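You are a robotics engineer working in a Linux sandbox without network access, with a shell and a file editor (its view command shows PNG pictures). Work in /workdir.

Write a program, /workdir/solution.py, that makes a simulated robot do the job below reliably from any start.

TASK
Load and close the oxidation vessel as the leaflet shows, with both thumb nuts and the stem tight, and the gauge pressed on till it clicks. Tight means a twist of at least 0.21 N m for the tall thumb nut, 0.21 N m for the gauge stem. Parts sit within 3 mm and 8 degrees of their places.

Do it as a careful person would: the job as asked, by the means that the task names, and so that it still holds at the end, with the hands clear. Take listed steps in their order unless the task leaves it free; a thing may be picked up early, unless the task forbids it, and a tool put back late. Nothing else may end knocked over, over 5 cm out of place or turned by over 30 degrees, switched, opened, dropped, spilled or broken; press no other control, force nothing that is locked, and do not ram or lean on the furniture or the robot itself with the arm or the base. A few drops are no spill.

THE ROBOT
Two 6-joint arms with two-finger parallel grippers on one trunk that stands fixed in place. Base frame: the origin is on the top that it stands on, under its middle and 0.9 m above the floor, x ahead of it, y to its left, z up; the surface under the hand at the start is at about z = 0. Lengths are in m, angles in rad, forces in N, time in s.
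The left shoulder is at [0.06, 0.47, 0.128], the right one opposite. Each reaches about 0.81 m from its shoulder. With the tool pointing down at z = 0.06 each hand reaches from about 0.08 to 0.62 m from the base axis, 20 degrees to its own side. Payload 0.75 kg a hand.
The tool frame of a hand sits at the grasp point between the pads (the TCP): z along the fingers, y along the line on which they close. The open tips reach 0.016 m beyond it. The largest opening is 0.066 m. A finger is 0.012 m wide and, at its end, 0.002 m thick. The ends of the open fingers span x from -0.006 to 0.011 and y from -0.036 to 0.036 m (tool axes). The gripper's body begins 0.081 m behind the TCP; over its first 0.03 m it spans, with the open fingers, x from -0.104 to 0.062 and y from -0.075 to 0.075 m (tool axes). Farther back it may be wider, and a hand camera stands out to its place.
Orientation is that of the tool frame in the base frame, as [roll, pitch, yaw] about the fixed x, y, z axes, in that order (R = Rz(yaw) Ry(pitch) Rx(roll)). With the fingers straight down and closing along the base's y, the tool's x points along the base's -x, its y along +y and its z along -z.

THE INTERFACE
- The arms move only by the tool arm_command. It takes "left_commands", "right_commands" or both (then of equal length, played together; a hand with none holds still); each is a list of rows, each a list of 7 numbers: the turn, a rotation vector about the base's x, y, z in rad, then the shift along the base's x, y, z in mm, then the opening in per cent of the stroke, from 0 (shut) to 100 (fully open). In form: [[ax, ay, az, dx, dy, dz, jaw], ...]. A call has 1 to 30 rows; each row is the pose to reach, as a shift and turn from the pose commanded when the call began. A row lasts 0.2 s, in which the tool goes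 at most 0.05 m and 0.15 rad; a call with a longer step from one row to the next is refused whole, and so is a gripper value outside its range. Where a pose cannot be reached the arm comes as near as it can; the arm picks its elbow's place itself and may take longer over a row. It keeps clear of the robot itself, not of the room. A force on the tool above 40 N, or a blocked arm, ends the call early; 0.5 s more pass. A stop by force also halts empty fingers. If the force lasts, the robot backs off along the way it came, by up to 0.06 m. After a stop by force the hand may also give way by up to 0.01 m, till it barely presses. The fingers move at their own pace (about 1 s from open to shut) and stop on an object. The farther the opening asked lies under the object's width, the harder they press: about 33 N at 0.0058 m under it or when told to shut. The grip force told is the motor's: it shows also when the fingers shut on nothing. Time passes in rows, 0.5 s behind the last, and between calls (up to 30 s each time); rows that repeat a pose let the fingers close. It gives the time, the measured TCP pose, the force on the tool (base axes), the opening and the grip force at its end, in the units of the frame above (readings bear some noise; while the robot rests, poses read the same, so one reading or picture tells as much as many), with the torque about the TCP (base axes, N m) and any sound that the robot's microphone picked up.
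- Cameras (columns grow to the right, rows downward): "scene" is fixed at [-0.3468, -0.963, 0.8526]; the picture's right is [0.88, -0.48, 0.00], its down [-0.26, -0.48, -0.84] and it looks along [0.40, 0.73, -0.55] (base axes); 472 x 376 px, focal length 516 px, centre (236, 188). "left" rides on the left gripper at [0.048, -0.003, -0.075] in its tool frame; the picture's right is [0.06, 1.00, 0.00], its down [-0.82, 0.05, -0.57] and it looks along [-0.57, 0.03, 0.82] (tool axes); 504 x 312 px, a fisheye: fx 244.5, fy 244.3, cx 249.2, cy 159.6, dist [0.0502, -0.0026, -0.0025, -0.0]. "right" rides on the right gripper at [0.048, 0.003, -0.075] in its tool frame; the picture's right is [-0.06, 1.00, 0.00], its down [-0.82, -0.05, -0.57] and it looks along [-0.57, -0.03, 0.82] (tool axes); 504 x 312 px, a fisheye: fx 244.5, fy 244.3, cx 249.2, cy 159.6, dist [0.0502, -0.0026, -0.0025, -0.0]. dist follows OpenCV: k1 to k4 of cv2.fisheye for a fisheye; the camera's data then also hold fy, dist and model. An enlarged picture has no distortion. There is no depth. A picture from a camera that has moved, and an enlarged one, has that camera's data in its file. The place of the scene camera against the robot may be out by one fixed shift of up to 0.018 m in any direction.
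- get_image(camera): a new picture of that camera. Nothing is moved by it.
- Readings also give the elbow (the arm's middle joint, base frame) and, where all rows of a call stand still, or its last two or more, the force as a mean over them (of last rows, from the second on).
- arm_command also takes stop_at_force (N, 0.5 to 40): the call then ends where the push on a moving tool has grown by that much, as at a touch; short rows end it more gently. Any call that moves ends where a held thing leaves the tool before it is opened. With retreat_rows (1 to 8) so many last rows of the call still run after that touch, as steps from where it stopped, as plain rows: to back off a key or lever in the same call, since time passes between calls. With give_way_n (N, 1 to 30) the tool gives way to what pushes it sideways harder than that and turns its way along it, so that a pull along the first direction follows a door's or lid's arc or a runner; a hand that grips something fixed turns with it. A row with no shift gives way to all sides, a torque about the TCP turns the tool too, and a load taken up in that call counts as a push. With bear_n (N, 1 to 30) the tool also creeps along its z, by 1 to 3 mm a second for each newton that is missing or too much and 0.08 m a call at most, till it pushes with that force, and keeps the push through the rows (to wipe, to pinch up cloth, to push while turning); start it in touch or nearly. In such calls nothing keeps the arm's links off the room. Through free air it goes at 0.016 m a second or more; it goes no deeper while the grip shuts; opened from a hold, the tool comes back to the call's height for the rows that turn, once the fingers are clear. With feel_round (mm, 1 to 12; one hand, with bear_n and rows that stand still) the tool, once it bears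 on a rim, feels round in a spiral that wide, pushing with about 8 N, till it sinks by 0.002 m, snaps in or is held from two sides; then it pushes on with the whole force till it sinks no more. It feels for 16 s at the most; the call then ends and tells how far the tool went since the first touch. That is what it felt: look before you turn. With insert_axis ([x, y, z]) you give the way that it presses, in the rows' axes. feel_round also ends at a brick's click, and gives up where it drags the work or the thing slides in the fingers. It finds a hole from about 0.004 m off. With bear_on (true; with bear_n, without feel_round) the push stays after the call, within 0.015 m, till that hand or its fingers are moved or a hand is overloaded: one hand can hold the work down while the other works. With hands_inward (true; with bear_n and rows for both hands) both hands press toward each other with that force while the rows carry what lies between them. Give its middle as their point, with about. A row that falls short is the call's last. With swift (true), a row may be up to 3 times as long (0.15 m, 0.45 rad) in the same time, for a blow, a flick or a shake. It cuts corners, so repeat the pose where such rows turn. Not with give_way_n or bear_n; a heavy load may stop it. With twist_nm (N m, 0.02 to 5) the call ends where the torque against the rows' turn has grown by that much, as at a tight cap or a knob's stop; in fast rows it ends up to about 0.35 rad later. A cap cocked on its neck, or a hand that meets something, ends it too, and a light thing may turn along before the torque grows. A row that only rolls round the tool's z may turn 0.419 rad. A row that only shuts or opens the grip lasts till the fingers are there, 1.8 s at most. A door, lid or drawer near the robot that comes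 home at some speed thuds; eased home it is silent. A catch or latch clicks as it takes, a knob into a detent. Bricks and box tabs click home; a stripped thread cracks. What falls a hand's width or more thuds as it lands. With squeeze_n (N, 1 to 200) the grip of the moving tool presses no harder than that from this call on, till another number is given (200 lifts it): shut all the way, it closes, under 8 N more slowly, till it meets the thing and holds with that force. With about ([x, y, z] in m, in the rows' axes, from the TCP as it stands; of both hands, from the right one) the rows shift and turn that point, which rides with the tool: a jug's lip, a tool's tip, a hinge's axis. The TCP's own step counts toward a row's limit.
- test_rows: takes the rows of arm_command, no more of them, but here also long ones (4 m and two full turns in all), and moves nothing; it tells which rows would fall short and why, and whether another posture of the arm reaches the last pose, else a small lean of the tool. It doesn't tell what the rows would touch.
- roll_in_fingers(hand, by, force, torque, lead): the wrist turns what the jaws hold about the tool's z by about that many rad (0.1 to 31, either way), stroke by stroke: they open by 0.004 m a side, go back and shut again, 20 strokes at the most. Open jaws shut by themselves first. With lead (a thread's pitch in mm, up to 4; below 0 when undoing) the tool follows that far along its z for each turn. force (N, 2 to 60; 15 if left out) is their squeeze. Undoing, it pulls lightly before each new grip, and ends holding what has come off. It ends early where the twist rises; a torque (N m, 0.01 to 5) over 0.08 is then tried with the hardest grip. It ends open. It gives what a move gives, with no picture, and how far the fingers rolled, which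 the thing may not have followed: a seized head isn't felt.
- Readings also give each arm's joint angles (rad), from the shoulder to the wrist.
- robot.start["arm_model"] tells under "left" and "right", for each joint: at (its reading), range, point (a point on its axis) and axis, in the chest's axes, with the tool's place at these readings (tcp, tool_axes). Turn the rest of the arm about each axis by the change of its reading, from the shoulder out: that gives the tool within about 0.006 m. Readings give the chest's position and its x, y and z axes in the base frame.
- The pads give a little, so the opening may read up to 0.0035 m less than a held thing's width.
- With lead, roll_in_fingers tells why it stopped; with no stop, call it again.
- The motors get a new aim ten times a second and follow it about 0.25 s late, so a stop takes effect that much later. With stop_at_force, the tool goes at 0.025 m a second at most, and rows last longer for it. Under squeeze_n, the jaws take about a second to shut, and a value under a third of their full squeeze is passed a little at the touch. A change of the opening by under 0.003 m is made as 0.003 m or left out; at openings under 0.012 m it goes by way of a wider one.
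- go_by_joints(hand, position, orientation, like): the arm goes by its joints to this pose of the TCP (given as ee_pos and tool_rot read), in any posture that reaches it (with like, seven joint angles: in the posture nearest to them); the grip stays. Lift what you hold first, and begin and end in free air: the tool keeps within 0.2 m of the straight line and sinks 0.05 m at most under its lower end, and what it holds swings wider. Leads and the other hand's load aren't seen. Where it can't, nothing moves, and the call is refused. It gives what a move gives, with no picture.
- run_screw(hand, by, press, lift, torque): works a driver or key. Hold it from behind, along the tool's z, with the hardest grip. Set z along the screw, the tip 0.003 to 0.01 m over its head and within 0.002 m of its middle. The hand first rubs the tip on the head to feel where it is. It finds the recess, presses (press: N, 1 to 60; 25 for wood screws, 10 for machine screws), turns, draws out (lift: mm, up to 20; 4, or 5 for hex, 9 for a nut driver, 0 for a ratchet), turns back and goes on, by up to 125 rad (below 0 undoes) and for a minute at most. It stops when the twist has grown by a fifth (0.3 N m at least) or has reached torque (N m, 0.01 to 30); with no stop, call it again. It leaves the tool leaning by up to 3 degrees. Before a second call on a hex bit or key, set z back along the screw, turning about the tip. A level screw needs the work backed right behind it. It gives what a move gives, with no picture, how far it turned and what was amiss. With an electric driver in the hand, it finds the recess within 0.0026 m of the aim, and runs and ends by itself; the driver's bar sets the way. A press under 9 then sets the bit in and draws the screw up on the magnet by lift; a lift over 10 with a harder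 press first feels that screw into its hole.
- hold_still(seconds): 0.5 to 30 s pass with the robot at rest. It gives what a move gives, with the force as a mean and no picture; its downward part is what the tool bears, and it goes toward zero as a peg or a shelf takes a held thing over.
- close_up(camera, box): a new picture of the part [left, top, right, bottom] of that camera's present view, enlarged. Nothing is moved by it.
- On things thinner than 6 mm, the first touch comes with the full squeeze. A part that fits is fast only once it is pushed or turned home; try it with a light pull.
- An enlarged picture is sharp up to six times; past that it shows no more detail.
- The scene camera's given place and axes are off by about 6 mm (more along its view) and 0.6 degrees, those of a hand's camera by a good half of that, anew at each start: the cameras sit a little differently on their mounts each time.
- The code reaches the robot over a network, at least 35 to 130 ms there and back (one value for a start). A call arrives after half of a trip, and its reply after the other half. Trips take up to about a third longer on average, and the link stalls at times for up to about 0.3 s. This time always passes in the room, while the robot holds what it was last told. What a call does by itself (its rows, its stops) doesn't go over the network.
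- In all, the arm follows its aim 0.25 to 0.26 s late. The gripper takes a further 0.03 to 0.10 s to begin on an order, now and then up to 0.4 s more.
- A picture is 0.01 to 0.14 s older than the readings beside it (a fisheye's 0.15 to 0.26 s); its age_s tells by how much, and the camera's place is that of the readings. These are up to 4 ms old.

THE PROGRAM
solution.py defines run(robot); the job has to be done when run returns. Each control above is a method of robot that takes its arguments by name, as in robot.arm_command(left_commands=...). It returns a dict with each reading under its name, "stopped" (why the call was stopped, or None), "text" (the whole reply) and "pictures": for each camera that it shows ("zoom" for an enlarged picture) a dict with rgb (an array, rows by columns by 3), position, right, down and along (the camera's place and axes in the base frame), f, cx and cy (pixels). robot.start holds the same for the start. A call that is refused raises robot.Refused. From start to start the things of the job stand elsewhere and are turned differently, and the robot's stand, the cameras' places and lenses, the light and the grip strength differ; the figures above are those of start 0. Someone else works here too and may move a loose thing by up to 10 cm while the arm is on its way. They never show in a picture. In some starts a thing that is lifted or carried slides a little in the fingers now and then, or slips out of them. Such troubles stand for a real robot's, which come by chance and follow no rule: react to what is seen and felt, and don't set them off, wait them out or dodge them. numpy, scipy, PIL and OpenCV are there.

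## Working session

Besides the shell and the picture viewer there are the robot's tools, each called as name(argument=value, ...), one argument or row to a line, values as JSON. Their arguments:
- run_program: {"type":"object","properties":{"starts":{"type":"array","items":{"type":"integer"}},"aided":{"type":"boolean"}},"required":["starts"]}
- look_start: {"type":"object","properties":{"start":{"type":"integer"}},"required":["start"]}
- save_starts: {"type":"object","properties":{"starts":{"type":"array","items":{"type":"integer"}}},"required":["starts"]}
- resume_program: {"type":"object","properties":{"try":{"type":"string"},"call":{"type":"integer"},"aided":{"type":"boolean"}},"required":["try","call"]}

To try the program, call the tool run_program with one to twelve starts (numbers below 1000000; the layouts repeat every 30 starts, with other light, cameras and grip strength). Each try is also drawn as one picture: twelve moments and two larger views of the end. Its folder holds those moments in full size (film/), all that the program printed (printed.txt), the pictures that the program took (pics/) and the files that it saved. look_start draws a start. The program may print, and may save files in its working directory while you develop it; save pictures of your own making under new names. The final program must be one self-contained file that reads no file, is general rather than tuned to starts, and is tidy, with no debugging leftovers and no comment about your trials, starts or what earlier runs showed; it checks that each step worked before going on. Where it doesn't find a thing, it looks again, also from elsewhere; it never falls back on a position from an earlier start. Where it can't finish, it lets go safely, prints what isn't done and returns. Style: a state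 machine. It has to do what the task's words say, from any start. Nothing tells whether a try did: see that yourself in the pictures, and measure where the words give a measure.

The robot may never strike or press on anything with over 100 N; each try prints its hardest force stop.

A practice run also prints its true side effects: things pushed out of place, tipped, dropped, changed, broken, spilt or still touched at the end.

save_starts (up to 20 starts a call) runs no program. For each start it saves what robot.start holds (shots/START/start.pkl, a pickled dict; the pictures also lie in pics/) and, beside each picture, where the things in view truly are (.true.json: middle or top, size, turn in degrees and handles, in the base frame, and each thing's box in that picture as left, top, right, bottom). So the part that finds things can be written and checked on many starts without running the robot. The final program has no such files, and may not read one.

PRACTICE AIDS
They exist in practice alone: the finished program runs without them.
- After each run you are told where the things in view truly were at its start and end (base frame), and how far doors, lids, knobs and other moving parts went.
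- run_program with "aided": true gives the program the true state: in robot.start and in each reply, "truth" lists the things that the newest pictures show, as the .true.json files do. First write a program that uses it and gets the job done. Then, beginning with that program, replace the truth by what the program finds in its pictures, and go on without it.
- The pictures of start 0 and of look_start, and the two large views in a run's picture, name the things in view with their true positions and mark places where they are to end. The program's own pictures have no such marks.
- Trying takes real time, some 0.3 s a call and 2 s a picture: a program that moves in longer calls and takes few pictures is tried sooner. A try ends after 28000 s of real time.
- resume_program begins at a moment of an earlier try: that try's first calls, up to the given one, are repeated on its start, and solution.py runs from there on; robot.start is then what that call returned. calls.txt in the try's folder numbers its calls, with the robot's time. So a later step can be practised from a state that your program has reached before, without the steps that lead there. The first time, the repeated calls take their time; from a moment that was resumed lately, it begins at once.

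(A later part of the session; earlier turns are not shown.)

```bash
cd /workdir && sed -n 520,1000p solution.py
```

```text
def box_points(xs, ys, zs):
    sides = [np.linspace(a, b, 2 + int((b - a) / 22)) * MM for a, b in (xs, ys, zs)]
    return np.array(list(itertools.product(*sides)))


HAND_BODY = np.vstack([box_points((-21, 21), (-75, 75), (-100, -80)), box_points((-30, 28), (-75, 75), (-112, -106)),
                       box_points((40, 64), (-14, 14), (-95, -68)), box_points((-104, -40), (-26, 26), (-150, -98)),
                       box_points((-35, 35), (-35, 35), (-230, -120))])


def told_camera(picture):
    axes = np.array([picture["right"], picture["down"], picture["along"]]).T
    return Pose(picture["position"], Rotation.from_matrix(axes).as_matrix())


class Trouble(Exception):
    """A step cannot go on as planned."""


class Arm:
    """One arm with its gripper and camera. All poses are true ones, as far as calibrated."""

    def __init__(self, robot, side, sounds):
        self.robot, self.side, self.sign, self.sounds = robot, side, 1 if side == "left" else -1, sounds
        self.links = Linkage(robot.start["arm_model"][side], robot.start["chest position"])
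        self.read(robot.start)
        self.lens = {key: robot.start["pictures"][side][key] for key in ("f", "cx", "cy", "dist")}
        self.mount = self.told_mount = Pose(np.array([47.9, -2.85 * self.sign, -74.3]) * MM, Rotation.from_euler(
            "xyz", [-0.6125, 0.0007, np.pi / 2 - 0.06 * self.sign]).as_matrix())
        self.errors = np.zeros(9)
        self.aim, self.slack = self.q, np.zeros(6)
        self.jaw = 100.0

    def read(self, reply):
        self.reply = reply
        turned = Rotation.from_euler("xyz", reply[self.side + "_tool_rot"]).as_matrix()
        self.q = self.links.joints(Pose(reply[self.side + "_ee_pos"], turned))
        self.opening = reply[self.side + "_grip_width"]
        self.sounds.append(reply.get("heard") or "")

    @property
    def pose(self):
        return self.links.pose(self.q + self.errors[:6])

    @property
    def aimed(self):
        """Where the tool would be if nothing held it back."""
        return self.links.pose(self.aim + self.errors[:6])

    def camera(self, q, errors):
        """The camera's pose, given the errors of the joint readings and of its mount's angles."""
        return self.links.pose(q + errors[:6]) @ self.mount.moved(0, errors[6:])

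    def joints(self, pose):
        return self.links.joints(pose) - self.errors[:6]

    def reaches(self, pose, spare=0.0):
        q = self.joints(pose)
        return bool(np.all((q > LOWEST + spare) & (q < HIGHEST - spare)))

    def nearest(self, pose):
        """The pose itself, or one next to it that the joints allow. Where it is too far, the hand leans."""
        hinge = unit(np.cross(pose.p - self.links.shoulder, UP))
        for lean in np.arange(0, 0.9, 0.01):
            q = self.joints(pose.moved(0, lean * hinge))
            if q[2] > LOWEST[2] and q[4] < HIGHEST[4]:
                break
        return self.links.pose(np.clip(q, LOWEST - 0.04, HIGHEST + 0.04) + self.errors[:6])

    def path(self, start, goal, step, spin, straight=True):
        """Poses from start to goal, along a straight line or as if the joints moved evenly."""
        a, b = self.links.joints(start), self.links.joints(goal)
        marks = [self.links.pose(q) for q in np.linspace(a, b, 5)]
        count = 1 + int(4 * max(max(np.linalg.norm(y.p - x.p) / step, np.linalg.norm(turn_vector(y.R @ x.R.T)) / spin)
                                for x, y in zip(marks, marks[1:])))
        shares = np.arange(1, count + 1) / count
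        poses = [self.links.pose(a + (b - a) * t) for t in shares]
        if not straight:
            return poses
        spun = turn_vector(goal.R @ start.R.T)
        steady = np.linalg.norm(spun) < 0.2 and abs(b[5] - a[5]) < 3
        return [Pose(start.p + (goal.p - start.p) * t, turn(spun * t) @ start.R if steady else pose.R)
                for t, pose in zip(shares, poses)]

    def order(self, q):
        """What the motors must be told for the joints to rest at q, against weight and friction."""
        forearm = np.cos(q[2] - q[1])
        return q + PLAY * self.slack + [0, 0.024 * np.cos(q[1]) + 0.006 * forearm, -0.01 * forearm, 0, 0, 0]

    def send(self, orders, **options):
        """Sends joint orders as rows, the first being the one in force; False if the robot stopped early."""
        here, *poses = map(self.links.pose, orders)
        rows = [[*turn_vector(pose.R @ here.R.T).tolist(), *((pose.p - here.p) / MM).tolist(), self.jaw]
                for pose in poses]
        self.read(self.robot.arm_command(**{self.side + "_commands": rows}, **options))
        if self.reply["stopped"]:
            self.aim = self.q
        return not self.reply["stopped"]

    def follow(self, poses, trust=1.0, rest=0, **options):
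        """Runs through the poses; False if the robot stopped early.

        trust is the share of the final miss that later moves make up for: none where the tool may touch.
        """
        orders = [self.order(self.aim)]
        for q in map(self.joints, poses):
            self.slack, self.aim = np.clip(self.slack + (q - self.aim) / 0.003, -1, 1), q
            a, b = self.links.pose(orders[-1]), self.links.pose(self.order(q))
            parts = 1 + int(max(np.linalg.norm(b.p - a.p) / 0.047, np.linalg.norm(turn_vector(b.R @ a.R.T)) / 0.138))
            orders += list(np.linspace(orders[-1], self.order(q), parts + 1)[1:])
        orders += orders[-1:] * rest
        if not all(self.send(orders[first:first + 31], **options) for first in range(0, len(orders) - 1, 30)):
            return False
        self.aim = self.aim + trust * (self.q - self.aim)
        return True

    def move(self, goal, speed=0.15, **options):
        return self.follow(self.path(self.aimed, goal, 0.2 * speed, 0.125), **options)

    def lead_in(self, goal):
        """The last poses before a goal. Coming the same way each time, the joints stick the same way."""
        back = 0.012 * UP + 0.007 * unit(np.cross(UP, goal.p - self.links.shoulder))
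        return [self.nearest(goal.moved(back * share)) for share in (1, 1, 0.93, 0.8, 0.62, 0.42, 0.23, 0.08)] + [goal]

    def approach(self, goal, within, tries=4, point=(0, 0, 0)):
        """Backs off a little and comes down on the goal, till a point of the tool is right over its place."""
        poses = self.lead_in(goal)
        for k in range(tries):
            self.follow(self.path(self.aimed, poses[0], 0.01, 0.1)[:-1] + poses, 1 / (1 + k), rest=1)
            miss = goal.at(point) - self.pose.at(point)
            if np.linalg.norm(miss * [1, 1, 0.12]) < within * (1 + 0.15 * k):
                break

    def push(self, shift, speed=0.04, rest=1, **options):
        """Moves on from where the tool aims, expecting a touch."""
        return self.move(self.aimed.moved(shift), speed, trust=0, rest=rest, **options)

    def back_off(self, distance, way=None):
        """Draws the hand back along its fingers, or along the given way."""
        tool = self.pose
        self.aim = self.q
        self.move(self.nearest(tool.moved(distance * (-tool.axis if way is None else way))), 0.08, rest=1)

    def spin(self, angle, step=0.4, **options):
        """Rolls the wrist; gives how far it has turned."""
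        start, axis = self.q[5], self.links.pose(self.order(self.aim)).axis
        rows = [[*(axis * part).tolist(), 0, 0, 0, self.jaw] for part in np.linspace(0, angle, 2 + int(abs(angle) / step))]
        self.read(self.robot.arm_command(**{self.side + "_commands": rows[1:]}, **options))
        self.aim, self.slack[5] = np.r_[self.aim[:5], self.q[5]], np.sign(angle)
        return self.q[5] - start

    @property
    def twist(self):
        """The torque with which the fingers turn a thing, the wrist's own friction included."""
        return -self.pose.axis @ self.reply[self.side + "_moment"]

    def bear(self, force, rows):
        """Presses straight down with a force."""
        self.send([self.aim] * (1 + rows), bear_n=force, insert_axis=[0, 0, -1])
        self.aim = self.q

    def open_to(self, width, **options):
        self.jaw = float(np.clip((width + 0.7 * MM) / (0.68 * MM), 0, 100)) if width > 0 else 0.0
        self.send([self.aim] * 2, **options)

    def snap(self, box):
        """An enlarged picture, with the joint readings and the opening that go with it."""
        picture = self.robot.close_up(camera=self.side, box=[int(edge) for edge in box])["pictures"]["zoom"]
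        self.q = self.links.joints(told_camera(picture) @ self.told_mount.inverse())
        return picture, self.q, self.opening

    def view(self, shot):
        picture, q, opening = shot
        tool = self.links.pose(q + self.errors[:6])
        fingers = [tool.at(points) for points in finger_points(opening - 1 * MM, (16, -45))]
        return View(picture, self.camera(q, self.errors), fingers)

    def box_round(self, points, margin):
        """The square of the camera's picture that holds the points."""
        v = self.camera(self.q, self.errors).local(points)
        aside = np.hypot(v[:, 0], v[:, 1]) + 1e-9
        angle = np.arctan2(aside, v[:, 2])
        bent = self.lens["f"] * angle * (1 + self.lens["dist"][0] * angle ** 2)
        pixels = np.clip([self.lens["cx"], self.lens["cy"]] + v[:, :2] * (bent / aside)[:, None], 0, [504, 312])
        half = np.clip(np.ptp(pixels, axis=0).max() / 2 + self.lens["f"] * margin / np.linalg.norm(v, axis=1).min(),
                       42, 130)
        x, y = np.clip((pixels.min(0) + pixels.max(0)) / 2, half, np.array([504, 312]) - half)
        return x - half, y - half, x + half, y + half

    def look(self, points, margin=0.008):
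        return self.view(self.snap(self.box_round(points, margin)))

    def find_camera(self, shots):
        """Sets the camera's place on the hand by the outline of the finger tips, which all shots share."""
        picture, _, opening = shots[0]
        picture = dict(picture, rgb=np.percentile([shot[0]["rgb"] for shot in shots], 75, axis=0))
        corners = np.array([[8.6, 0, 15.5], [-1.1, 0, 15.5], [-12.4, 3.05, -15.8], [8.6, 2.06, 15.5], [15, 15.3, -15.8]])
        corners = corners * MM + [0, opening / 2, 0]
        points, along = [], []
        for side in ([1, 1, 1], [1, -1, 1]):
            for a, b, count, first, last in ((0, 1, 8, 0.15, 0.85), (1, 2, 14, 0.06, 0.7), (3, 4, 14, 0.06, 0.45)):
                way = corners[b] - corners[a]
                points += [(corners[a] + way * t) * side for t in np.linspace(first, last, count)]
                along += [way * side] * count
        points, along, view, shift = np.array(points), np.array(along), View(picture, self.mount), np.zeros(3)
        for reach in (40, 25, 12, 6, 3, 3):
            pixels = view.pixel(points - shift)
            way = unit(view.pixel(points - shift + 0.01 * along) - pixels)
            normal = np.c_[way[:, 1], -way[:, 0]]
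            inside = np.repeat(pixels.reshape(2, -1, 2).mean(1), len(pixels) // 2, 0)
            normal *= np.sign(((pixels - inside) * normal).sum(1))[:, None]
            offset, clear = nearest_edges(view, pixels, normal, np.zeros(len(pixels)), np.ones(len(pixels)), reach)
            found = pixels + normal * offset[:, None]
            best = least_squares(lambda s: ((view.pixel(points - s * MM) - found) * normal).sum(1) * clear,
                                 shift / MM, loss="cauchy", f_scale=reach / 4)
            shift = best.x * MM
        if np.mean((abs(best.fun) < 1.5) & (clear > 0.5)) < 0.6:
            raise Trouble("the %s camera does not show the finger tips" % self.side)
        self.mount = self.mount.moved(shift)


# -------------------------------------------------------------------- room

TRUNK = Shape(body(PLAIN, 0, 0, 55, 0, 55, 100, 0, 100),
              *[body(PLAIN, 0, z, 32, z, 32, z + 60, 0, z + 60, at=(30 - 0.3 * z, 0)) for z in range(100, 600, 60)])
ARM_BASE = Shape(body(PLAIN, 0, 0, 102, 0, 102, 10, 95, 10, 95, 80, 80, 80, 80, 175, 0, 175))
BOARD_TOP = 0.008
RIB_LEVEL = 0.012
TALLEST_PART = 0.084
TALLEST = 0.275
SIGHT = 0.36


class Thing:
    """A shape and where it is believed to be."""

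    def __init__(self, name, shape, pose=None, seated=False):
        self.name, self.shape, self.pose, self.seated = name, shape, pose, seated

    @property
    def middle(self):
        return self.pose.at(self.shape.middle)

    @property
    def skin(self):
        return self.pose.at(self.shape.skin())


class Board(Thing):
    """A flat board. Its shape is the pegs and ribs on it, each as place, radius, height and reach across."""

    def __init__(self, name, length, width, *posts):
        super().__init__(name, Shape(*[body(CLEAR, 0, 0, r, 0, r, z, 0, z, at=(x, y))
                                       for x, r, z, reach in posts for y in range(-reach, reach + 1, 7)]))
        self.half = np.array([length, width, 0]) * MM / 2

    def outside(self, points):
        return (abs(self.pose.local(points)) - self.half)[:, :2].max(1)


class Room:
    """What the arms must keep clear of, and the search for poses and ways that do."""

    def __init__(self, arms):
        self.boards = [Board("rib board", 190, 76, (-60, 8, 15, 28), (10, 8, 15, 7), (60, 8, 15, 7)),
                       Board("peg board", 220, 60, (-90, 3.5, 21, 0), (-38, 3.5, 21, 0), (12, 8, 15, 7), (72, 12.5, 21, 0))]
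        self.things = [Thing("trunk", TRUNK, Pose()), *self.boards]
        self.things += [Thing("arm base", ARM_BASE, Pose(arm.links.shoulder * [1, 1, 0])) for arm in arms]
        self.leaflet = None

    def beside_boards(self, points):
        return np.min([np.ones(len(points))] + [board.outside(points) for board in self.boards if board.pose], 0)

    def floor(self, points):
        """The height of the table or the board under each point."""
        return BOARD_TOP * (self.beside_boards(points) < 0.002)

    def distance(self, points, ignore=()):
        """How far each point is from all that stands on the table."""
        if self.leaflet is None:
            return points[:, 2] - TALLEST
        ahead, aside, _ = self.leaflet.local(points).T
        gap = np.max([ahead - 0.008, abs(aside) - 0.225, points[:, 2] - TALLEST], 0)
        for thing in self.things:
            if thing.pose and thing not in ignore:
                near = np.linalg.norm(points - thing.middle, axis=1) < thing.shape.size + 0.08
                if near.any():
                    gap[near] = np.minimum(gap[near], thing.shape.distance(thing.pose.local(points[near])))
        return gap

    def clearance(self, arm, pose, opening, load=None, ignore=(), floor=None):
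        """The narrowest gap round the arm. Its larger parts are given more room, its fingers may go low."""
        forearm = np.linspace(arm.links.elbow(arm.links.joints(pose)), pose.p - arm.links.hand * pose.axis, 8)
        fine = np.vstack(finger_points(opening, (15.5, 9, 2, -6, -16, -28, -42, -60)) + ([] if load is None else [load]))
        spare = np.r_[np.zeros(len(fine)), np.full(len(HAND_BODY), 0.006), np.full(len(forearm), 0.05)]
        points = np.vstack([pose.at(np.vstack([fine, HAND_BODY])), forearm])
        height = points[:, 2] - (self.floor(points) if floor is None else floor)
        height[:len(fine)] = 3 * height[:len(fine)] + 0.006
        return (np.minimum(self.distance(points, ignore), height) - spare).min()

    def way(self, arm, start, goal, load=None, ignore=()):
        """The legs of a clear way from start to goal. Away from both it leads over any part, wherever that may be."""
        ends = [(end.p, self.clearance(arm, end, arm.opening, load, ignore) - 0.002) for end in (start, goal)]

        if ends[1][1] < -0.008:
            raise Trouble("there is no room for the %s hand" % arm.side)

        def clear(pose, margin):
            away = min(np.linalg.norm((pose.p - end)[:2]) for end, _ in ends) > 0.05
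            return (self.clearance(arm, pose, arm.opening, load, ignore, TALLEST_PART if away else None)
                    > min(margin, *[gap + (10 * margin + 0.04) * np.linalg.norm(pose.p - end) for end, gap in ends]))

        ways = [[(start, goal, straight)] for straight in (True, False)]
        for height, pull in itertools.product(np.arange(0.08, 0.44, 0.035), (0, 0.04, 0.1)):
            a, b = (arm.nearest(end.moved(max(height - end.p[2], 0) * UP
                                          + pull * unit((arm.links.shoulder - end.p) * [1, 1, 0])))
                    for end in (start, goal))
            ways.append([(start, a, True), (a, b, False), (b, goal, True)])
        for margin, legs in itertools.product((0.03, 0.015, 0.005, 0.0), ways):
            poses = [pose for a, b, straight in legs for pose in arm.path(a, b, 0.02, 0.25, straight)]
            if all(arm.reaches(pose, -0.07) for pose in poses) and all(clear(pose, margin) for pose in poses):
                return [(a, b, straight) for a, b, straight in legs
                        if len(legs) == 1 or not straight or np.linalg.norm(b.p - a.p) > 1e-4]
        raise Trouble("there is no clear way for the %s arm" % arm.side)

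    def go(self, arm, goal, load=None, ignore=(), speed=0.2, exact=False):
        last = arm.lead_in(goal) if exact else [goal]
        poses = [pose for a, b, straight in self.way(arm, arm.aimed, last[0], load, ignore)
                 for pose in arm.path(a, b, 0.2 * speed, 0.13, straight)]
        if not arm.follow(poses + last[1:], rest=1):
            raise Trouble("the %s arm was stopped: %s" % (arm.side, arm.reply["stopped"]))

    def outlooks(self, arm, point, distance):
        """Free poses from which the camera sees the point, each with the slant of that view."""
        sight = np.array([-np.sin(SIGHT), 0, np.cos(SIGHT)])
        for yaw, tilt, roll in itertools.product(np.arange(12) * np.pi / 6, (-0.6, -0.3, 0, 0.2, 0.4, 0.6, 0.85),
                                                 (0, -0.35, 0.35)):
            R = hand_turn(yaw, tilt, roll)
            pose = Pose(point - R @ (arm.mount.p + distance * sight), R)
            if arm.reaches(pose, 0.08) and self.clearance(arm, pose, 0.066, floor=TALLEST_PART) > 0.02:
                yield pose, np.arccos(-(R @ sight)[2])

    def look_down(self, arm, point, distances):
        """Takes the camera to where it sees the point from above."""
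        choices = [(slant + 0.1 * abs(arm.joints(pose) - arm.q).max() + 0.2 * k, pose)
                   for k, distance in enumerate(distances) for pose, slant in self.outlooks(arm, point, distance)]
        if not choices:
            raise Trouble("the %s camera cannot get over [%.2f, %.2f]" % (arm.side, *point[:2]))
        self.go(arm, min(choices, key=lambda choice: choice[0])[1])

    def park(self, arm):
        self.go(arm, Pose(arm.links.shoulder * [1, 1, 0] + [0.24, 0, 0.33], hand_turn(0, -0.2)))


# ------------------------------------------------------------------- parts

def resting(shape, degrees, headings=1, level=0):
    """Poses of a shape that leans so far, its middle over the origin and its lowest point at that level."""
    R = turn([0, np.radians(degrees), 0]) @ turn(np.pi / 2 * UP)
    lowest = ((shape.skin() - shape.middle) @ R[2]).min()
    return [upright((level * MM - lowest) * UP, 2 * np.pi * k / headings) @ Pose(-R @ shape.middle, R)
            for k in range(headings)]


class Kind:
    """A kind of part, and how it is found, held and seated. Lengths are given in millimetres.

    sure: the least score at which a search counts it as found.
    grips: a width to span, its height on the part, and how far behind the finger tips it is held.
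    The first grip is the one to seat it with. ends: a grip along its axis, for when it lies in a tight place.
    squeeze: in newtons. room: how much wider the fingers open.
    wall: a ring is held by its wall, so far from its middle.
    seat: the height of its bottom on its base. entry: the height at which it first meets it.
    over: it is carried to so far above its entry.
    drop: it is let go so far above its seat. thread: it is screwed down by so much, in so many turns.
    touch: a grip that only sets the finger tips on its top. forces: what they then press with, in newtons.
    ribs: the places along its board where a flat part may lie. Off them it takes its last grip.
    leans: the degrees by which it may lean when it does not stand. It can be laid down at the first.
    """

    def __init__(self, shape, sure, grips, squeeze, seat, entry, over=12, ends=(), room=16, wall=0, drop=0,
                 thread=0, turns=0, touch=None, forces=(), ribs=(), leans=()):
        self.shape, self.sure, self.grips, self.ends, self.squeeze = shape, sure, grips, ends, squeeze
        self.ribs, self.flat, self.turns, self.touch, self.forces = np.array(ribs) * MM, bool(ribs), turns, touch, forces
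        self.seat, self.entry, self.hover, self.room, self.wall, self.drop, self.thread = (
            np.array([seat, entry, entry - seat + over, room, wall, drop, thread]) * MM)
        self.standing = resting(shape, 0, 16 if shape is HEAD else 1, 16 * self.flat)[:8]
        self.lying = resting(shape, leans[0], 14) if leans else []
        self.fallen = [pose for lean in leans for pose in resting(shape, lean, 14 if lean < 180 else 1)]
        self.fallen += [resting(shape, 0, level=level)[0] for level in (0, 8) if ribs]
        self.hooked = resting(shape, 29, 10) + resting(shape, 43, 14) if ribs else []


# The most distinct come first: what has been found is left out of the search for the rest.
KINDS = {
    "coil": Kind(COIL, 0.42, [(37.6, 71, 4)], 6, seat=3, entry=84, drop=15, leans=[90]),
    "ring": Kind(RING, 0.42, [(5.7, 2, 1.5)], 12, seat=-13, entry=9,
                 over=20, room=12, wall=26.6, drop=21.5, touch=(51, 3, 0), forces=[5], ribs=[-60]),
    "cover": Kind(COVER, 0.42, [(15, 14, 3), (46, 6, 3)], 12, seat=80.8, entry=84, leans=[78, 64, 153, 180]),
    "gauge": Kind(GAUGE, 0.38, [(52, 29, 6)], 200, seat=50, entry=61,
                  touch=(0, 38.5, 0), forces=[16, 23, 30], leans=[90, 41, 180]),
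    "head": Kind(HEAD, 0.3, [(56, 26, 10)], 200, seat=92, entry=110, over=20, leans=[96]),
    "nut": Kind(NUT, 0.3, [(27.8, 34, 4)], 200, seat=102, entry=110, thread=7.3, turns=5.85,
                ends=[(40, 20, 3)], leans=[84, 60, 110, 180]),
    "stem": Kind(STEM, 0.3, [(27.6, 10, 4), (18.5, 54, 4)], 200, seat=42, entry=50, thread=6, turns=4,
                 ends=[(16, 8, -7)], leans=[95, 75, 115, 180]),
    "washer": Kind(WASHER, 0.45, [(20, 1, 3.5), (20, 1, 1)], 20, seat=100, entry=110, drop=3.5, ribs=[10, 60]),
    "gasket": Kind(GASKET, 0.27, [(24, 1, 3.5), (24, 1, 1)], 20, seat=40, entry=50, drop=3.5, ribs=[12]),
    "spring": Kind(SPRING, 0.3, [(22.4, 11, 4)], 6, seat=9, entry=17, leans=[90]),
    "liner": Kind(LINER, 0.22, [(46, 78, 6)], 12, seat=20, entry=88, leans=[90]),
}


class Hold(Pose):
    """The tool's pose in a part's frame.

    What is to be spun is held on the wrist's axis, all else mid-pad. Tilted finger tips work with their lower corner.
    """

    def __init__(self, kind, grip, yaw, tilt, firm=False):
        self.grip, self.heading, self.tilt = grip, yaw, tilt
        self.width, level, deep = np.array(grip) * MM
        self.centre, wall = level * UP, kind.wall
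        self.opening = self.loose = min(self.width + kind.room, 0.066)
        R = hand_turn(yaw, 0, tilt) if grip in kind.ends else hand_turn(yaw, tilt)
        pad = 1 * MM if kind.thread and not tilt and not firm else 3.5 * MM
        if grip == kind.touch:
            self.opening, wall, pad = self.width, 0, pad - 4.8 * MM * np.sign(tilt)
        elif deep < 2 * MM:
            pad -= 2.8 * MM * np.sign(tilt)
        if wall:
            self.loose = self.width + 4.5 * MM
        super().__init__(self.centre - R @ [pad, wall, 15.5 * MM - deep], R)


class Part(Thing):
    """A loose part. It goes on its base, so many millimetres along the line of the studs."""

    def __init__(self, name, base, aside=0):
        super().__init__(name, KINDS[name].shape)
        self.kind, self.base, self.aside = KINDS[name], base, aside * MM
        self.last_seen = None
        self.rib_heading = None
        self.in_hand = None
        self.turns_left = self.kind.turns
        self.passes_left = 2 if self.kind.thread else int(name == "gauge")
        self.failures = []
        self.rests = 0

    def on_rib(self, pose):
        return self.rib_heading is not None and bool(RIB_LEVEL < pose.p[2] < 2 * RIB_LEVEL)

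    def seat(self, base=None, height=0.0):
        """Its place on its base, which may be given another pose than the believed one."""
        base = base or (self.base.pose if self.base.seated else self.base.seat())
        return base @ Pose([self.aside, 0, self.kind.seat + height])


# ------------------------------------------------------------------ survey

WIDE = (130, 0, 370, 240)


def calibrate(sightings, arms, vessel):
    """Sets the arms' errors so that all sightings agree on one upright vessel; gives its pose."""
    top = [0, 0, 0.07]
    doubt = np.tile([0.03, 0.02, 0.02, 0.05, 0.05, 0.05, 0.006, 0.006, 0.006], len(arms))

    def misses(x):
        place, errors = upright([x[0], x[1], 0], x[2]), dict(zip(arms, x[3:].reshape(-1, 9)))
        out = [x[3:] / doubt]
        for arm, q, seen, blur in sightings:
            pose = arm.camera(q, errors[arm]) @ seen
            out += [(pose.at(top) - place.at(top)) / (blur * MM), turn_vector(pose.R @ place.R.T) / (blur * 0.008)]
        return np.concatenate(out)

    x = least_squares(misses, np.r_[vessel.p[:2], vessel.yaw, np.ravel([arm.errors for arm in arms])],
                      loss="soft_l1", x_scale=0.01).x
    for arm, errors in zip(arms, x[3:].reshape(-1, 9)):
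        arm.errors = errors
```

```bash
cd /workdir && sed -n 1000,1460p solution.py
```

```text
        arm.errors = errors
    return upright([x[0], x[1], 0], x[2])


# ----------------------------------------------------------------- finding

LEAFLET_LEAN = 0.52
LEAFLET_ROWS = np.array([8, 96, 184, 272]) * MM
LEAFLET_COLUMNS = [(-202, 8, 272), (-121, 8, 272), (-40, 8, 272), (40, 96, 272), (81, 8, 96), (121, 96, 272), (202, 8, 272)]


def support(views, points, along, dark_left=0):
    """How clearly the views show an edge through each point; bare table counts against it."""
    total = np.zeros(points.shape[:-1], np.float32)
    for view in views:
        pixels = view.pixel(points)
        seen = view.sees(pixels)
        x, y = unit(view.pixel((points + MM * along)[seen]) - pixels[seen]).T
        column, row = (pixels[seen] / 3).astype(int).T + BORDER
        maps = view.edge_maps(3)[row, column]
        total[seen] += (maps[:, 0] * (y * y - x * x) - maps[:, 1] * 2 * x * y - 0.08
                        + 2 * dark_left * (maps[:, 5] * x - maps[:, 4] * y))
    return total


def find_leaflet(views, vessel):
    """The leaflet's pose: x out of its face, y along its foot. Its printed grid shows where it is."""
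    def face(x, yaw):
        return Pose([x, vessel.p[1], 0], turn((np.pi + yaw) * UP) @ turn([0, -LEAFLET_LEAN, 0]))

    faces = [face(x, yaw) for x in vessel.p[0] + np.arange(0.1, 0.4, 0.004) for yaw in np.arange(-0.5, 0.5, 0.02)]
    rows = np.array(list(itertools.product([0], np.arange(-0.4, 0.3, 0.025), LEAFLET_ROWS[:3]))) * [1, -1, 1]
    scores = support(views, np.array([pose.at(rows) for pose in faces]), np.array([pose.R[None, :, 1] for pose in faces]))
    grid = [([0, y, z], [0, 1, 0]) for y in np.arange(-0.2, 0.21, 0.02) for z in LEAFLET_ROWS]
    grid += [([0, y * MM, z * MM], [0, 0, 1]) for y, low, high in LEAFLET_COLUMNS for z in range(low + 5, high, 10)]
    points, along = np.array(grid).transpose(1, 0, 2)
    poses = [faces[k] @ Pose([0, y, 0]) for k in np.argsort(-np.maximum(scores, 0).sum(1))[:25]
             for y in np.arange(-0.3, 0.4, 0.004)]
    scores = support(views, np.array([pose.at(points) for pose in poses]), np.array([along @ pose.R.T for pose in poses]))
    return poses[scores.sum(1).argmax()]


def find_board(views, board, part):
    """The pose of the dark board on one of whose ribs the part lies, or None."""
    corners = board.half * [[1, 1, 0], [-1, 1, 0], [-1, -1, 0], [1, -1, 0], [1, 1, 0]]
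    sides = [(a + (b - a) * t, unit(b - a)) for a, b in zip(corners, corners[1:])
             for t in np.arange(0.005, np.linalg.norm(b - a), 0.01) / np.linalg.norm(b - a)]
    points, along = np.array(sides).transpose(1, 0, 2)
    poses = [upright([*part.middle[:2], 0], yaw) @ Pose([-rib, 0, 0])
             for rib in part.kind.ribs for yaw in np.arange(0, 2 * np.pi, 0.04)]
    shifts = np.array(list(itertools.product((-0.005, 0, 0.005), (-0.005, 0, 0.005), [BOARD_TOP])))[:, None, None]
    points, along = np.array([pose.at(points) for pose in poses]), np.array([along @ pose.R.T for pose in poses])
    scores = sum(support([view], points + shifts, along, 1).sum(2).max(0) for view in views
                 if view.sees(view.pixel(part.middle + 0.03 * np.vstack([np.eye(3), -np.eye(3)]))).any())
    return poses[np.argmax(scores)] if np.max(scores) > 15 else None


def search(view, shape, rests, keep=3):
    """The likeliest poses of a shape, in any of its resting ones, wherever the view shows more than bare table."""
    busy = np.linalg.norm(view.edge_maps(2)[BORDER:-BORDER, BORDER:-BORDER, :2], axis=2) > 0.3
    if shape.warm_share > 0.2:
        brightness, warmth = view.paint[::2, ::2].transpose(2, 0, 1)
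        busy &= (warmth > 0.15) | (brightness < 0.5) & (BLACK in shape.faces[:, -1])
    starts = []
    for row, column in np.argwhere(busy.reshape(6, 42, 6, 42).sum((1, 3)) > 12):
        place = np.array([column, row]) * 84.0 + 42
        for rest in rests if view.ray(place)[2] < -0.4 else ():
            middle = rest.at(shape.middle)
            seen = Outline(view, shape, rest.moved(view.on_level(place, middle[2]) - middle), (), 6.0, margin=44)
            if len(seen.pixels) >= 10:
                shift, score = seen.best_shift(view, 44)
                starts.append((score, rest.moved(view.on_level(place + shift, middle[2]) - middle)))
    chosen = []
    for _, pose in sorted(starts, key=lambda start: -start[0])[:12 + 3 * len(rests)]:
        new = all(np.linalg.norm(pose.at(shape.middle) - other.at(shape.middle)) > 0.02 for other in chosen)
        if new and len(chosen) < keep and likeness(view, shape, pose) > 0.1:
            chosen.append(pose)
    return chosen


def headed(shape, pose, poses):
    """The pose turned about its axis till the shape's two ears match the views, given where each one shows it."""
    def score(spin):
        outlines = {view: Outline(view, shape, one @ upright([0, 0, 0], pose.yaw + spin - one.yaw), (), 6.0)
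                    for view, one in poses.items()}
        return (1 - 0.04 * abs(spin)) * sum(seen.best_shift(view, 3)[1] * len(seen.pixels)
                                            for view, seen in outlines.items())

    return pose @ upright([0, 0, 0], max(np.arange(-31, 32) * 0.05, key=score))


def fit_ears(view, pose, stiffness, others):
    """Fits the head near a pose, however it is turned about its axis."""
    return fit(view, HEAD, [pose, headed(HEAD, pose, {view: pose})], stiffness, others)


def judge(views, shape, pose, others):
    """How surely the views show the shape near this pose, where they put it, and where each one does."""
    doubt = spread((0.009, 0.009, 0.005), (0.12, 0.12, 0.3) if pose.lean > 0.3 else (0.02, 0.02, 0.2))
    shares, scores, poses = [], [], {}
    for view in views:
        share = view.sees(view.pixel(pose.at(shape.skin()))).mean()
        if share > 0.6:
            found = fit(view, shape, [pose], doubt, others, tries=1)
            if found.count > 0.5 * len(Outline(view, shape, found.pose).pixels):
                shares.append(share ** 3)
                scores.append(found.quality * likeness(view, shape, found.pose, others))
                poses[view] = found.pose
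    if not shares:
        return 0.0, pose, poses
    weights = np.multiply(shares, np.power(scores, 3)) + 1e-9
    best = list(poses.values())[weights.argmax()]
    middle = np.average([one.at(shape.middle) for one in poses.values()], 0, weights)
    return np.dot(shares, scores) / (sum(shares) + 0.2), best.moved(middle - best.at(shape.middle)), poses


# ------------------------------------------------------------------- scene

ROUND = np.vstack([np.eye(3), -np.eye(3)])


class Scene(Room):
    """The room with the vessel and its parts, and the looks that keep track of them."""

    def __init__(self, arms):
        super().__init__(arms)
        self.arms = arms
        self.vessel = Thing("vessel", VESSEL, seated=True)
        self.sightings = []
        self.empty_places = []
        self.seen = None
        liner, head = Part("liner", self.vessel), Part("head", self.vessel)
        cover, stem = Part("cover", liner), Part("stem", head)
        self.parts = [liner, Part("coil", liner), cover, Part("spring", cover), Part("ring", cover), head,
                      *[Part(name, self.vessel, x) for name in ("washer", "nut") for x in (STUD, -STUD)],
                      Part("gasket", head), stem, Part("gauge", stem)]
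        self.things += [self.vessel] + self.parts

    def stack(self, without=None):
        """The vessel and all that is seated on it, as one shape."""
        shape = VESSEL
        for part in self.parts:
            if part.seated and part is not without and part.name != "coil":
                shape = shape.plus(part.shape, self.vessel.pose.inverse() @ part.pose)
        return shape

    def sight_vessel(self, arm, shot, blur):
        """Adds a picture of the vessel to the calibration; False if it does not show it well."""
        view, known = arm.view(shot), sum(sighting[0] is arm for sighting in self.sightings)
        found = fit(view, VESSEL, [self.vessel.pose], spread(0.03 / (1 + known) ** 0.6, 0.06), tries=8)
        if found.quality < 0.48 or found.count < 200:
            return False
        self.sightings.append((arm, shot[1], view.camera.inverse() @ found.pose, blur))
        self.vessel.pose = calibrate(self.sightings, self.arms, self.vessel.pose)
        return True

    def find_vessel(self, shots):
        rests, fits = resting(VESSEL, 0, 12)[:6], []
        for arm, shot in shots:
            view = arm.view(shot)
            for pose in search(view, VESSEL, rests, keep=1):
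                found = fit(view, VESSEL, [pose], spread(0.02, (0.06, 0.06, 0.2)), tries=2)
                if found.count > 100 and np.linalg.norm(found.pose.p[:2]) > 0.12:
                    fits.append((found.quality * min(found.count, 300), found.pose, view, arm, shot))
        fits.sort(key=lambda entry: -entry[0])
        for _, pose, _, arm, shot in fits:
            if not self.sightings:
                same = {view: other for _, other, view, _, _ in fits if np.linalg.norm(other.p - pose.p) < 0.09}
                self.vessel.pose = headed(VESSEL, pose, same)
            if np.linalg.norm(pose.p - self.vessel.pose.p) < 0.09:
                self.sight_vessel(arm, shot, 2.5)
        if not self.sightings:
            raise Trouble("the vessel is not to be seen")

    def locate(self, parts, shots, fallen=False, surer=0.0):
        """Looks for the parts in the shots and sets the poses of those that it finds."""
        views, stack = [arm.view(shot) for arm, shot in shots], [(self.stack(), self.vessel.pose)]
        for view in views:
            view.hide(self.leaflet.at(list(itertools.product([0], (-0.215, 0.215), (0, 0.31)))))
            for part in self.parts:
                if part.pose and not part.seated:
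                    view.hide(part.skin)
        for name, kind in KINDS.items():
            wanted = [part for part in parts if part.name == name]
            rests = kind.standing + (kind.fallen if fallen else kind.lying if kind.thread else [])
            places = self.candidates(views, kind, rests, stack, kind.sure + surer) if wanted else ()
            for part, (score, pose, each) in zip(wanted, places):
                part.pose = part.last_seen = headed(HEAD, pose, each) if name == "head" and pose.lean < 0.3 else pose
                if kind.flat and (pose.p[2] > RIB_LEVEL or not fallen):
                    self.find_ribs([arm.view(shot) for arm, shot in shots], part)
                for view in views:
                    view.hide(each.get(view, pose).at(kind.shape.skin()))

    def candidates(self, views, kind, rests, others, least):
        """The places where the views show a part of this kind with at least that score, the surest first."""
        shape, tried = kind.shape, []
        for view in views:
            for pose in search(view, shape, rests):
                middle = pose.at(shape.middle)
                known = any(np.linalg.norm(middle - other.at(shape.middle)) < 0.012
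                            and (score > 0.5 or np.linalg.norm(other.R - pose.R) < 0.3) for score, other, _ in tried)
                free = abs(middle[1] - self.vessel.pose.p[1]) < 0.52 and self.distance(middle[None], self.boards)[0] > 0
                if free and not known:
                    found = judge(views, shape, pose, others)
                    tried.append(judge(views, shape, found[1], others) if found[0] > 0.6 * kind.sure else found)
        sure = []
        for score, pose, each in sorted(tried, key=lambda found: -found[0]):
            middle = pose.at(shape.middle)
            score *= 0.7 ** sum(its is kind and np.linalg.norm(middle - place) < 0.02 for its, place in self.empty_places)
            if score > least and all(np.linalg.norm((middle - other.at(shape.middle))[:2]) > 1.9 * shape.radius
                                     for _, other, _ in sure):
                sure.append((score, pose, each))
        return sure

    def find_ribs(self, views, part):
        """Finds the board that a flat part lies on, and so the way its rib runs."""
        board = self.boards[part.name == "gasket"]
        pose = find_board(views, board, part)
        part.rib_heading = pose and pose.yaw + np.pi / 2
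        board.pose = pose or board.pose

    def hiding(self, part):
        """The things near a part that may hide some of it."""
        return [(thing.shape, thing.pose) for thing in [self.vessel] + self.parts if thing is not part and thing.pose
                and np.linalg.norm(thing.middle - part.middle) < thing.shape.size + part.shape.size + 0.03]

    def as_seen(self, pose):
        """A place on the vessel, by the latest sight of the vessel."""
        return self.seen @ self.vessel.pose.inverse() @ pose

    def sight(self, arm, part, doubt):
        """Fits a resting part again; gives its pose as seen from where the hand is."""
        if part.seated:
            self.inspect(arm, part, min(doubt, 4 * MM))
            return self.as_seen(part.pose)
        kind, guess, lean, others = part.kind, part.pose, 0.03 + 5 * doubt, self.hiding(part)
        if guess.lean < (0.3 if part.name == "spring" else 0.12):
            guess, lean = guess.moved(0, turn_vector(swing(guess.axis, UP)), part.middle), 0.012
        rests = [rest.moved(part.middle * [1, 1, 0]) for rest in kind.standing + kind.fallen if doubt > 5 * MM]
        view = arm.look(part.skin, 0.006 + 2.5 * doubt)
        close = spread((doubt, doubt, 1.5 * MM + 0.25 * doubt), (lean, lean, 0.02 + 10 * doubt))
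        loose = spread((doubt + 2 * MM, doubt + 2 * MM, 5 * MM), 0.15 if rests or kind.flat else 2 * lean)
        found = fit_anyhow(view, part.shape, guess, close, [guess] + rests, loose, others)
        if part.name == "head" and rests and found.pose.lean < 0.3:
            found = fit_ears(view, found.pose, close, others)
        if found.quality < 0.24:
            self.empty_places.append((part.kind, part.middle))
            part.pose = None
            raise Trouble("the %s is not where it was" % part.name)
        part.pose = part.last_seen = found.pose
        return found.pose

    def sight_held(self, arm, part, view, others=()):
        """Fits the held part; it may have slid, swivelled and turned between the pads."""
        tool = arm.pose
        held, grip = tool @ part.in_hand, tool.at([3.5 * MM, 0, 12 * MM])
        swivel = 0.015 if part.name == "spring" else 0.11
        close = spread((1.2 * MM, 0.5 * MM, 1.2 * MM), (0.015, 0.03, 0.03), tool.R)
        found = fit_anyhow(view, part.shape, held, close,
                           [held.moved(0, k * swivel * tool.R[:, 1], grip) for k in (0, -0.8, 0.8, -2, 2, -4, 4)],
                           spread((5 * MM, 0.7 * MM, 5 * MM), (0.03, swivel, 0.03), tool.R), others)
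        if part.name == "head":
            found = fit_ears(view, found.pose, close, others)
        if found.quality < 0.22:
            raise Trouble("the %s is not seen in the hand" % part.name)
        part.in_hand = tool.inverse() @ found.pose

    def sight_both(self, arm, part, doubt):
        """Fits the held part and the vessel in one picture; gives the pose of the part's base as seen from here."""
        held, stack = arm.pose @ part.in_hand, self.stack()
        entry = part.seat(height=part.kind.entry - part.kind.seat)
        view = arm.look(np.vstack([held.at(part.shape.skin()), entry.at(0.035 * ROUND)]))
        self.sight_held(arm, part, view, [(stack, self.seen)])
        found = fit(view, stack, [self.seen], spread((doubt, doubt, min(doubt, 2.5 * MM)), 0.01),
                    [(part.shape, arm.pose @ part.in_hand)])
        if found.quality < 0.22:
            raise Trouble("the vessel is not seen under the %s" % part.name)
        self.seen = found.pose
        return self.as_seen(part.base.pose)

    def inspect(self, arm, part, doubt):
        """Takes a picture of the part's seat, and fits the vessel in it."""
        seat = self.as_seen(part.seat())
        view = arm.look(seat.at(np.vstack([part.shape.skin(), 0.035 * ROUND])))
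        self.seen = fit(view, self.stack(part), [self.seen], spread(doubt, 0.01), [(part.shape, seat)]).pose
        return view

    def off_seat(self, view, part):
        """The fit of a part against its seat, or None if the view does not show it there."""
        seat, others = self.as_seen(part.seat()), [(self.stack(part), self.seen)]
        found = fit_anyhow(view, part.shape, seat, spread((MM, MM, 1.5 * MM + part.kind.thread / 2), 0.02),
                           [seat] + [seat @ pose for pose in part.kind.hooked],
                           spread((2.5 * MM, 2.5 * MM, 6 * MM), (0.12, 0.12, 0.03)), others)
        if part.name in ("head", "washer", "stem"):
            there = found.quality > 0.37 + 0.4 * min(found.pose.lean, 0.55)
        else:
            there = found.quality > 0.27 and (part.name in ("coil", "nut")
                                              or likeness(view, part.shape, found.pose, others) > 0.6)
        if part.name == "head":
            found.pose = headed(HEAD, found.pose, {view: found.pose})
        found.pose = seat.inverse() @ found.pose
        sunk = found.pose.p[2] < -(3 if part.name == "ring" else 6) * MM - part.kind.thread / 2
        return found if there and found.count > 70 and not sunk else None


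# ---------------------------------------------------------------- planning

Move = collections.namedtuple("Move", "score arm hold rest", defaults=(0.0, None, None, None))
TILTS = np.radians([0, -15, 15, -30, -45])


def best(moves):
    return max(moves, key=lambda move: move.score, default=Move())


def both_ways(*degrees):
    return sorted({sign * np.radians(angle) for angle in degrees for sign in (1, -1)})


def chain(*eases):
    return 0.7 * min(eases) + 0.3 * np.mean(eases) if min(eases) > 0 else 0.0


class Planner:
    """Plans the next move of one part: an arm, a hold and, unless it goes to its seat, a rest on the table."""

    def __init__(self, scene, part, busy):
        self.scene, self.part, self.kind, self.busy = scene, part, part.kind, busy
        self.eared = part.name == "head"
        self.standing = functools.cache(self.standing)

    def ease(self, arm, tool, opening, ignore, back):
        """How well a pose and the way into it suit the arm; at zero or below they do not."""
        poses = [tool.moved(back * t) for t in (0, 0.3, 1)]
        if not all(arm.reaches(pose) for pose in poses):
            return -1.0
        gap = min(self.scene.clearance(arm, pose, min(opening, 0.066), None, ignore) for pose in poses)
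        q = arm.joints(tool)
        free = 0.4 + min(np.min([q - LOWEST, HIGHEST - q]), 0.6)
        failed = sum(its is arm and np.linalg.norm(pose.p - tool.p) < 0.06 and np.linalg.norm(pose.R - tool.R) < 0.6
                     for its, pose in self.part.failures)
        return min(gap / 0.012, 1.0) * free * min(q[2] / 0.7, 1.0) * 0.5 ** failed if gap > 0 else gap

    def on_table(self, arm, pose, hold):
        tool, ignore = pose @ hold, [self.part] + self.scene.boards * self.part.on_rib(pose)
        return self.ease(arm, tool, hold.opening, ignore, -0.06 * tool.axis)

    def yaws(self, pose, grip, tilt):
        """The yaws of the holds that suit the part as it rests, each with its merit; the plainest comes first."""
        if 0.5 < pose.lean < 2.8:
            low, fingers = pose.R.T @ -UP, Hold(self.kind, grip, 0, tilt).axis
            level = np.arctan2(low[1], low[0]) - np.arctan2(fingers[1], fingers[0])
            return [(level + roll, 1 - 0.8 * abs(roll)) for roll in (0, 0.3, -0.3, 0.55, -0.55)]
        if self.eared:
            middle, aside, steps = np.pi / 2, 0.45, (0, 1, -1, 2, -2, 3, -3)
        elif self.part.on_rib(pose):
            middle, aside, steps = self.part.rib_heading - pose.yaw, 0.22, (0, 1, -1)
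        else:
            return [(k * np.pi / 12, 1) for k in range(24)]
        return [(middle + flip + k * aside, 1 - 0.1 * abs(k)) for k in steps for flip in (0, np.pi)]

    def spans(self, hold):
        """Whether the fingers stay clear of the part but for where they grip it."""
        fingers = hold.at(np.vstack(finger_points(hold.width + 2 * MM, np.arange(15.5, -30, -3))))
        return self.kind.wall or hold.grip in self.kind.ends or self.part.shape.distance(fingers).min() > -1.5 * MM

    def takes(self, pose, tilts, grips, count=None):
        """The ways to take the part from that pose; of a round part, the easiest for each arm, grip and tilt."""
        for arm, grip, tilt in itertools.product(self.scene.arms, grips, tilts):
            holds = [(merit, Hold(self.kind, grip, yaw, tilt)) for yaw, merit in self.yaws(pose, grip, tilt)[:count]]
            moves = [Move(merit * self.on_table(arm, pose, hold), arm, hold) for merit, hold in holds if self.spans(hold)]
            yield from (move for move in (moves if self.eared else [best(moves)]) if move.score > 0)

    def placing(self, arm, hold, in_hand=None):
        """The best way to put the part in: its seat, turned about its axis."""
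        part, kind, moves = self.part, self.kind, []
        ignore = [part, part.base]
        if part.name in ("liner", "coil", "cover", "spring", "ring"):
            ignore += [self.scene.vessel] + [other for other in self.scene.parts if other.seated]
        count = 2 if self.eared or part.name == "ring" and part.seated else 24
        for k in range(count):
            seat = (part.pose if part.seated else part.seat()).moved(0, UP * 2 * np.pi * k / count)
            tool = seat @ (in_hand.inverse() if in_hand else hold)
            ease = self.ease(arm, tool.up(kind.drop + 0.004), hold.width + 0.01, ignore,
                             (kind.entry - kind.seat - kind.drop + 0.002) * UP)
            if kind.thread:
                ease *= 1 - 0.15 * (arm.joints(tool)[5] + 2.3)
            moves.append(Move(ease, arm, hold, seat))
        return best(moves)

    def seating(self, pose):
        """The best way to take the part from that pose straight to its seat; the camera must see past it."""
        found, grip = Move(), self.kind.grips[-1 if self.kind.flat and not self.part.on_rib(pose) else 0]
        for tilt in [0] if self.kind.thread else TILTS:
            if found.score < 0.5:
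                found = best([found] + [
                    Move(chain(take, self.placing(arm, hold).score) * (1 - 0.45 * abs(tilt)) * self.liking(arm), arm, hold)
                    for take, arm, hold, _ in self.takes(pose, [tilt], [grip], 6 if self.eared else None)])
        return found

    def liking(self, arm):
        return 1.0 if arm is self.busy else 0.93

    def spots(self):
        """Free places on the table, the handiest first. Each failure widens the choice."""
        scene, part, spots = self.scene, self.part, []
        grid = np.array(list(itertools.product(np.arange(0.14, 0.5, 0.025), np.arange(-0.3, 0.34, 0.025), [0])))
        grid[:, 1] += scene.vessel.pose.p[1]
        gap = self.room_at(grid)
        able = [arm for arm in scene.arms if self.placing(arm, Hold(self.kind, self.kind.grips[0], np.pi / 2, 0)).score > 0]
        reach = np.min([np.linalg.norm((grid - arm.links.shoulder)[:, :2], axis=1) for arm in able or scene.arms], 0)
        handy = (6 * np.minimum(gap, 0.085) - 0.9 * np.linalg.norm(grid - part.middle, axis=1)
                 - 8 * np.maximum(abs(reach - 0.39) - 0.12, 0))
        for k in np.argsort(-handy):
            if (len(spots) < 16 + 8 * len(part.failures) and gap[k] > 0.025 + min(part.shape.radius, 0.035)
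                    and all(np.linalg.norm(grid[k] - spot) > 0.04 for spot in spots)):
                spots.append(grid[k])
        return spots

    def room_at(self, places):
        return np.min([self.scene.distance(places + height * UP, [self.part]) for height in (0.005, 0.04, 0.085)]
                      + [self.scene.beside_boards(places) + 0.01], 0)

    def stands(self):
        """Upright poses on the free spots from which the part can be seated, with their worth."""
        stands = []
        for rank, spot in enumerate(self.spots):
            poses = [upright(spot, k * np.pi / 6) for k in range(12)]
            worths = [self.room_at(pose.at(self.part.shape.skin()) * [1, 1, 0]).min() > 0.022 and self.seating(pose).score
                      for pose in poses[:6 if self.eared else 1]]
            stands += [(worth * (1 - 0.01 * rank), pose) for worth, pose in zip(itertools.cycle(worths), poses) if worth > 0]
        return stands

    def standing(self, arm, grip, yaw, tilt):
        """The best way to stand the part on a free spot, as a pose of the tool."""
        hold, found = Hold(self.kind, grip, yaw, tilt), Move()
        for worth, pose in self.stands:
            if chain(worth, 1) > found.score + 0.03:
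                found = best([found, Move(chain(worth, self.on_table(arm, pose, hold)), arm, hold, pose @ hold)])
        return found

    def righting(self, pose, count=None):
        """The best way to take the part from that pose and stand it on a free spot."""
        moves, tilts = [], both_ways(36, 44, 52, 60, 70) if pose.lean > 1 else both_ways(0, 20, 40)
        for take, arm, hold, _ in self.takes(pose, tilts, self.kind.grips, count):
            put = self.standing(arm, hold.grip, hold.heading * self.eared, hold.tilt)
            if put.score > 0:
                score = chain(take, put.score) * self.liking(arm) * (1 - 0.3 * abs(abs(hold.tilt) - pose.lean / 2))
                moves.append(Move(score, arm, hold, put.rest @ hold.inverse()))
        return best(moves)

    def relaying(self, pose):
        """The best way to lay the part down where and how it can be stood up next."""
        rests, found = [rest.moved(spot) for spot in self.spots for rest in self.kind.lying], Move()
        worth = functools.cache(lambda rest: self.righting(rest, 1).score)
        takes = [*self.takes(pose, both_ways(45, 60, 75, 90, 105, 120, 128, 135), self.kind.grips),
                 *self.takes(pose, both_ways(90), self.kind.ends)]
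        for take, arm, hold, _ in sorted(takes, key=lambda move: -move.score):
            level = Hold(self.kind, hold.grip, self.yaws(self.kind.lying[0], hold.grip, hold.tilt)[0][0], hold.tilt)
```

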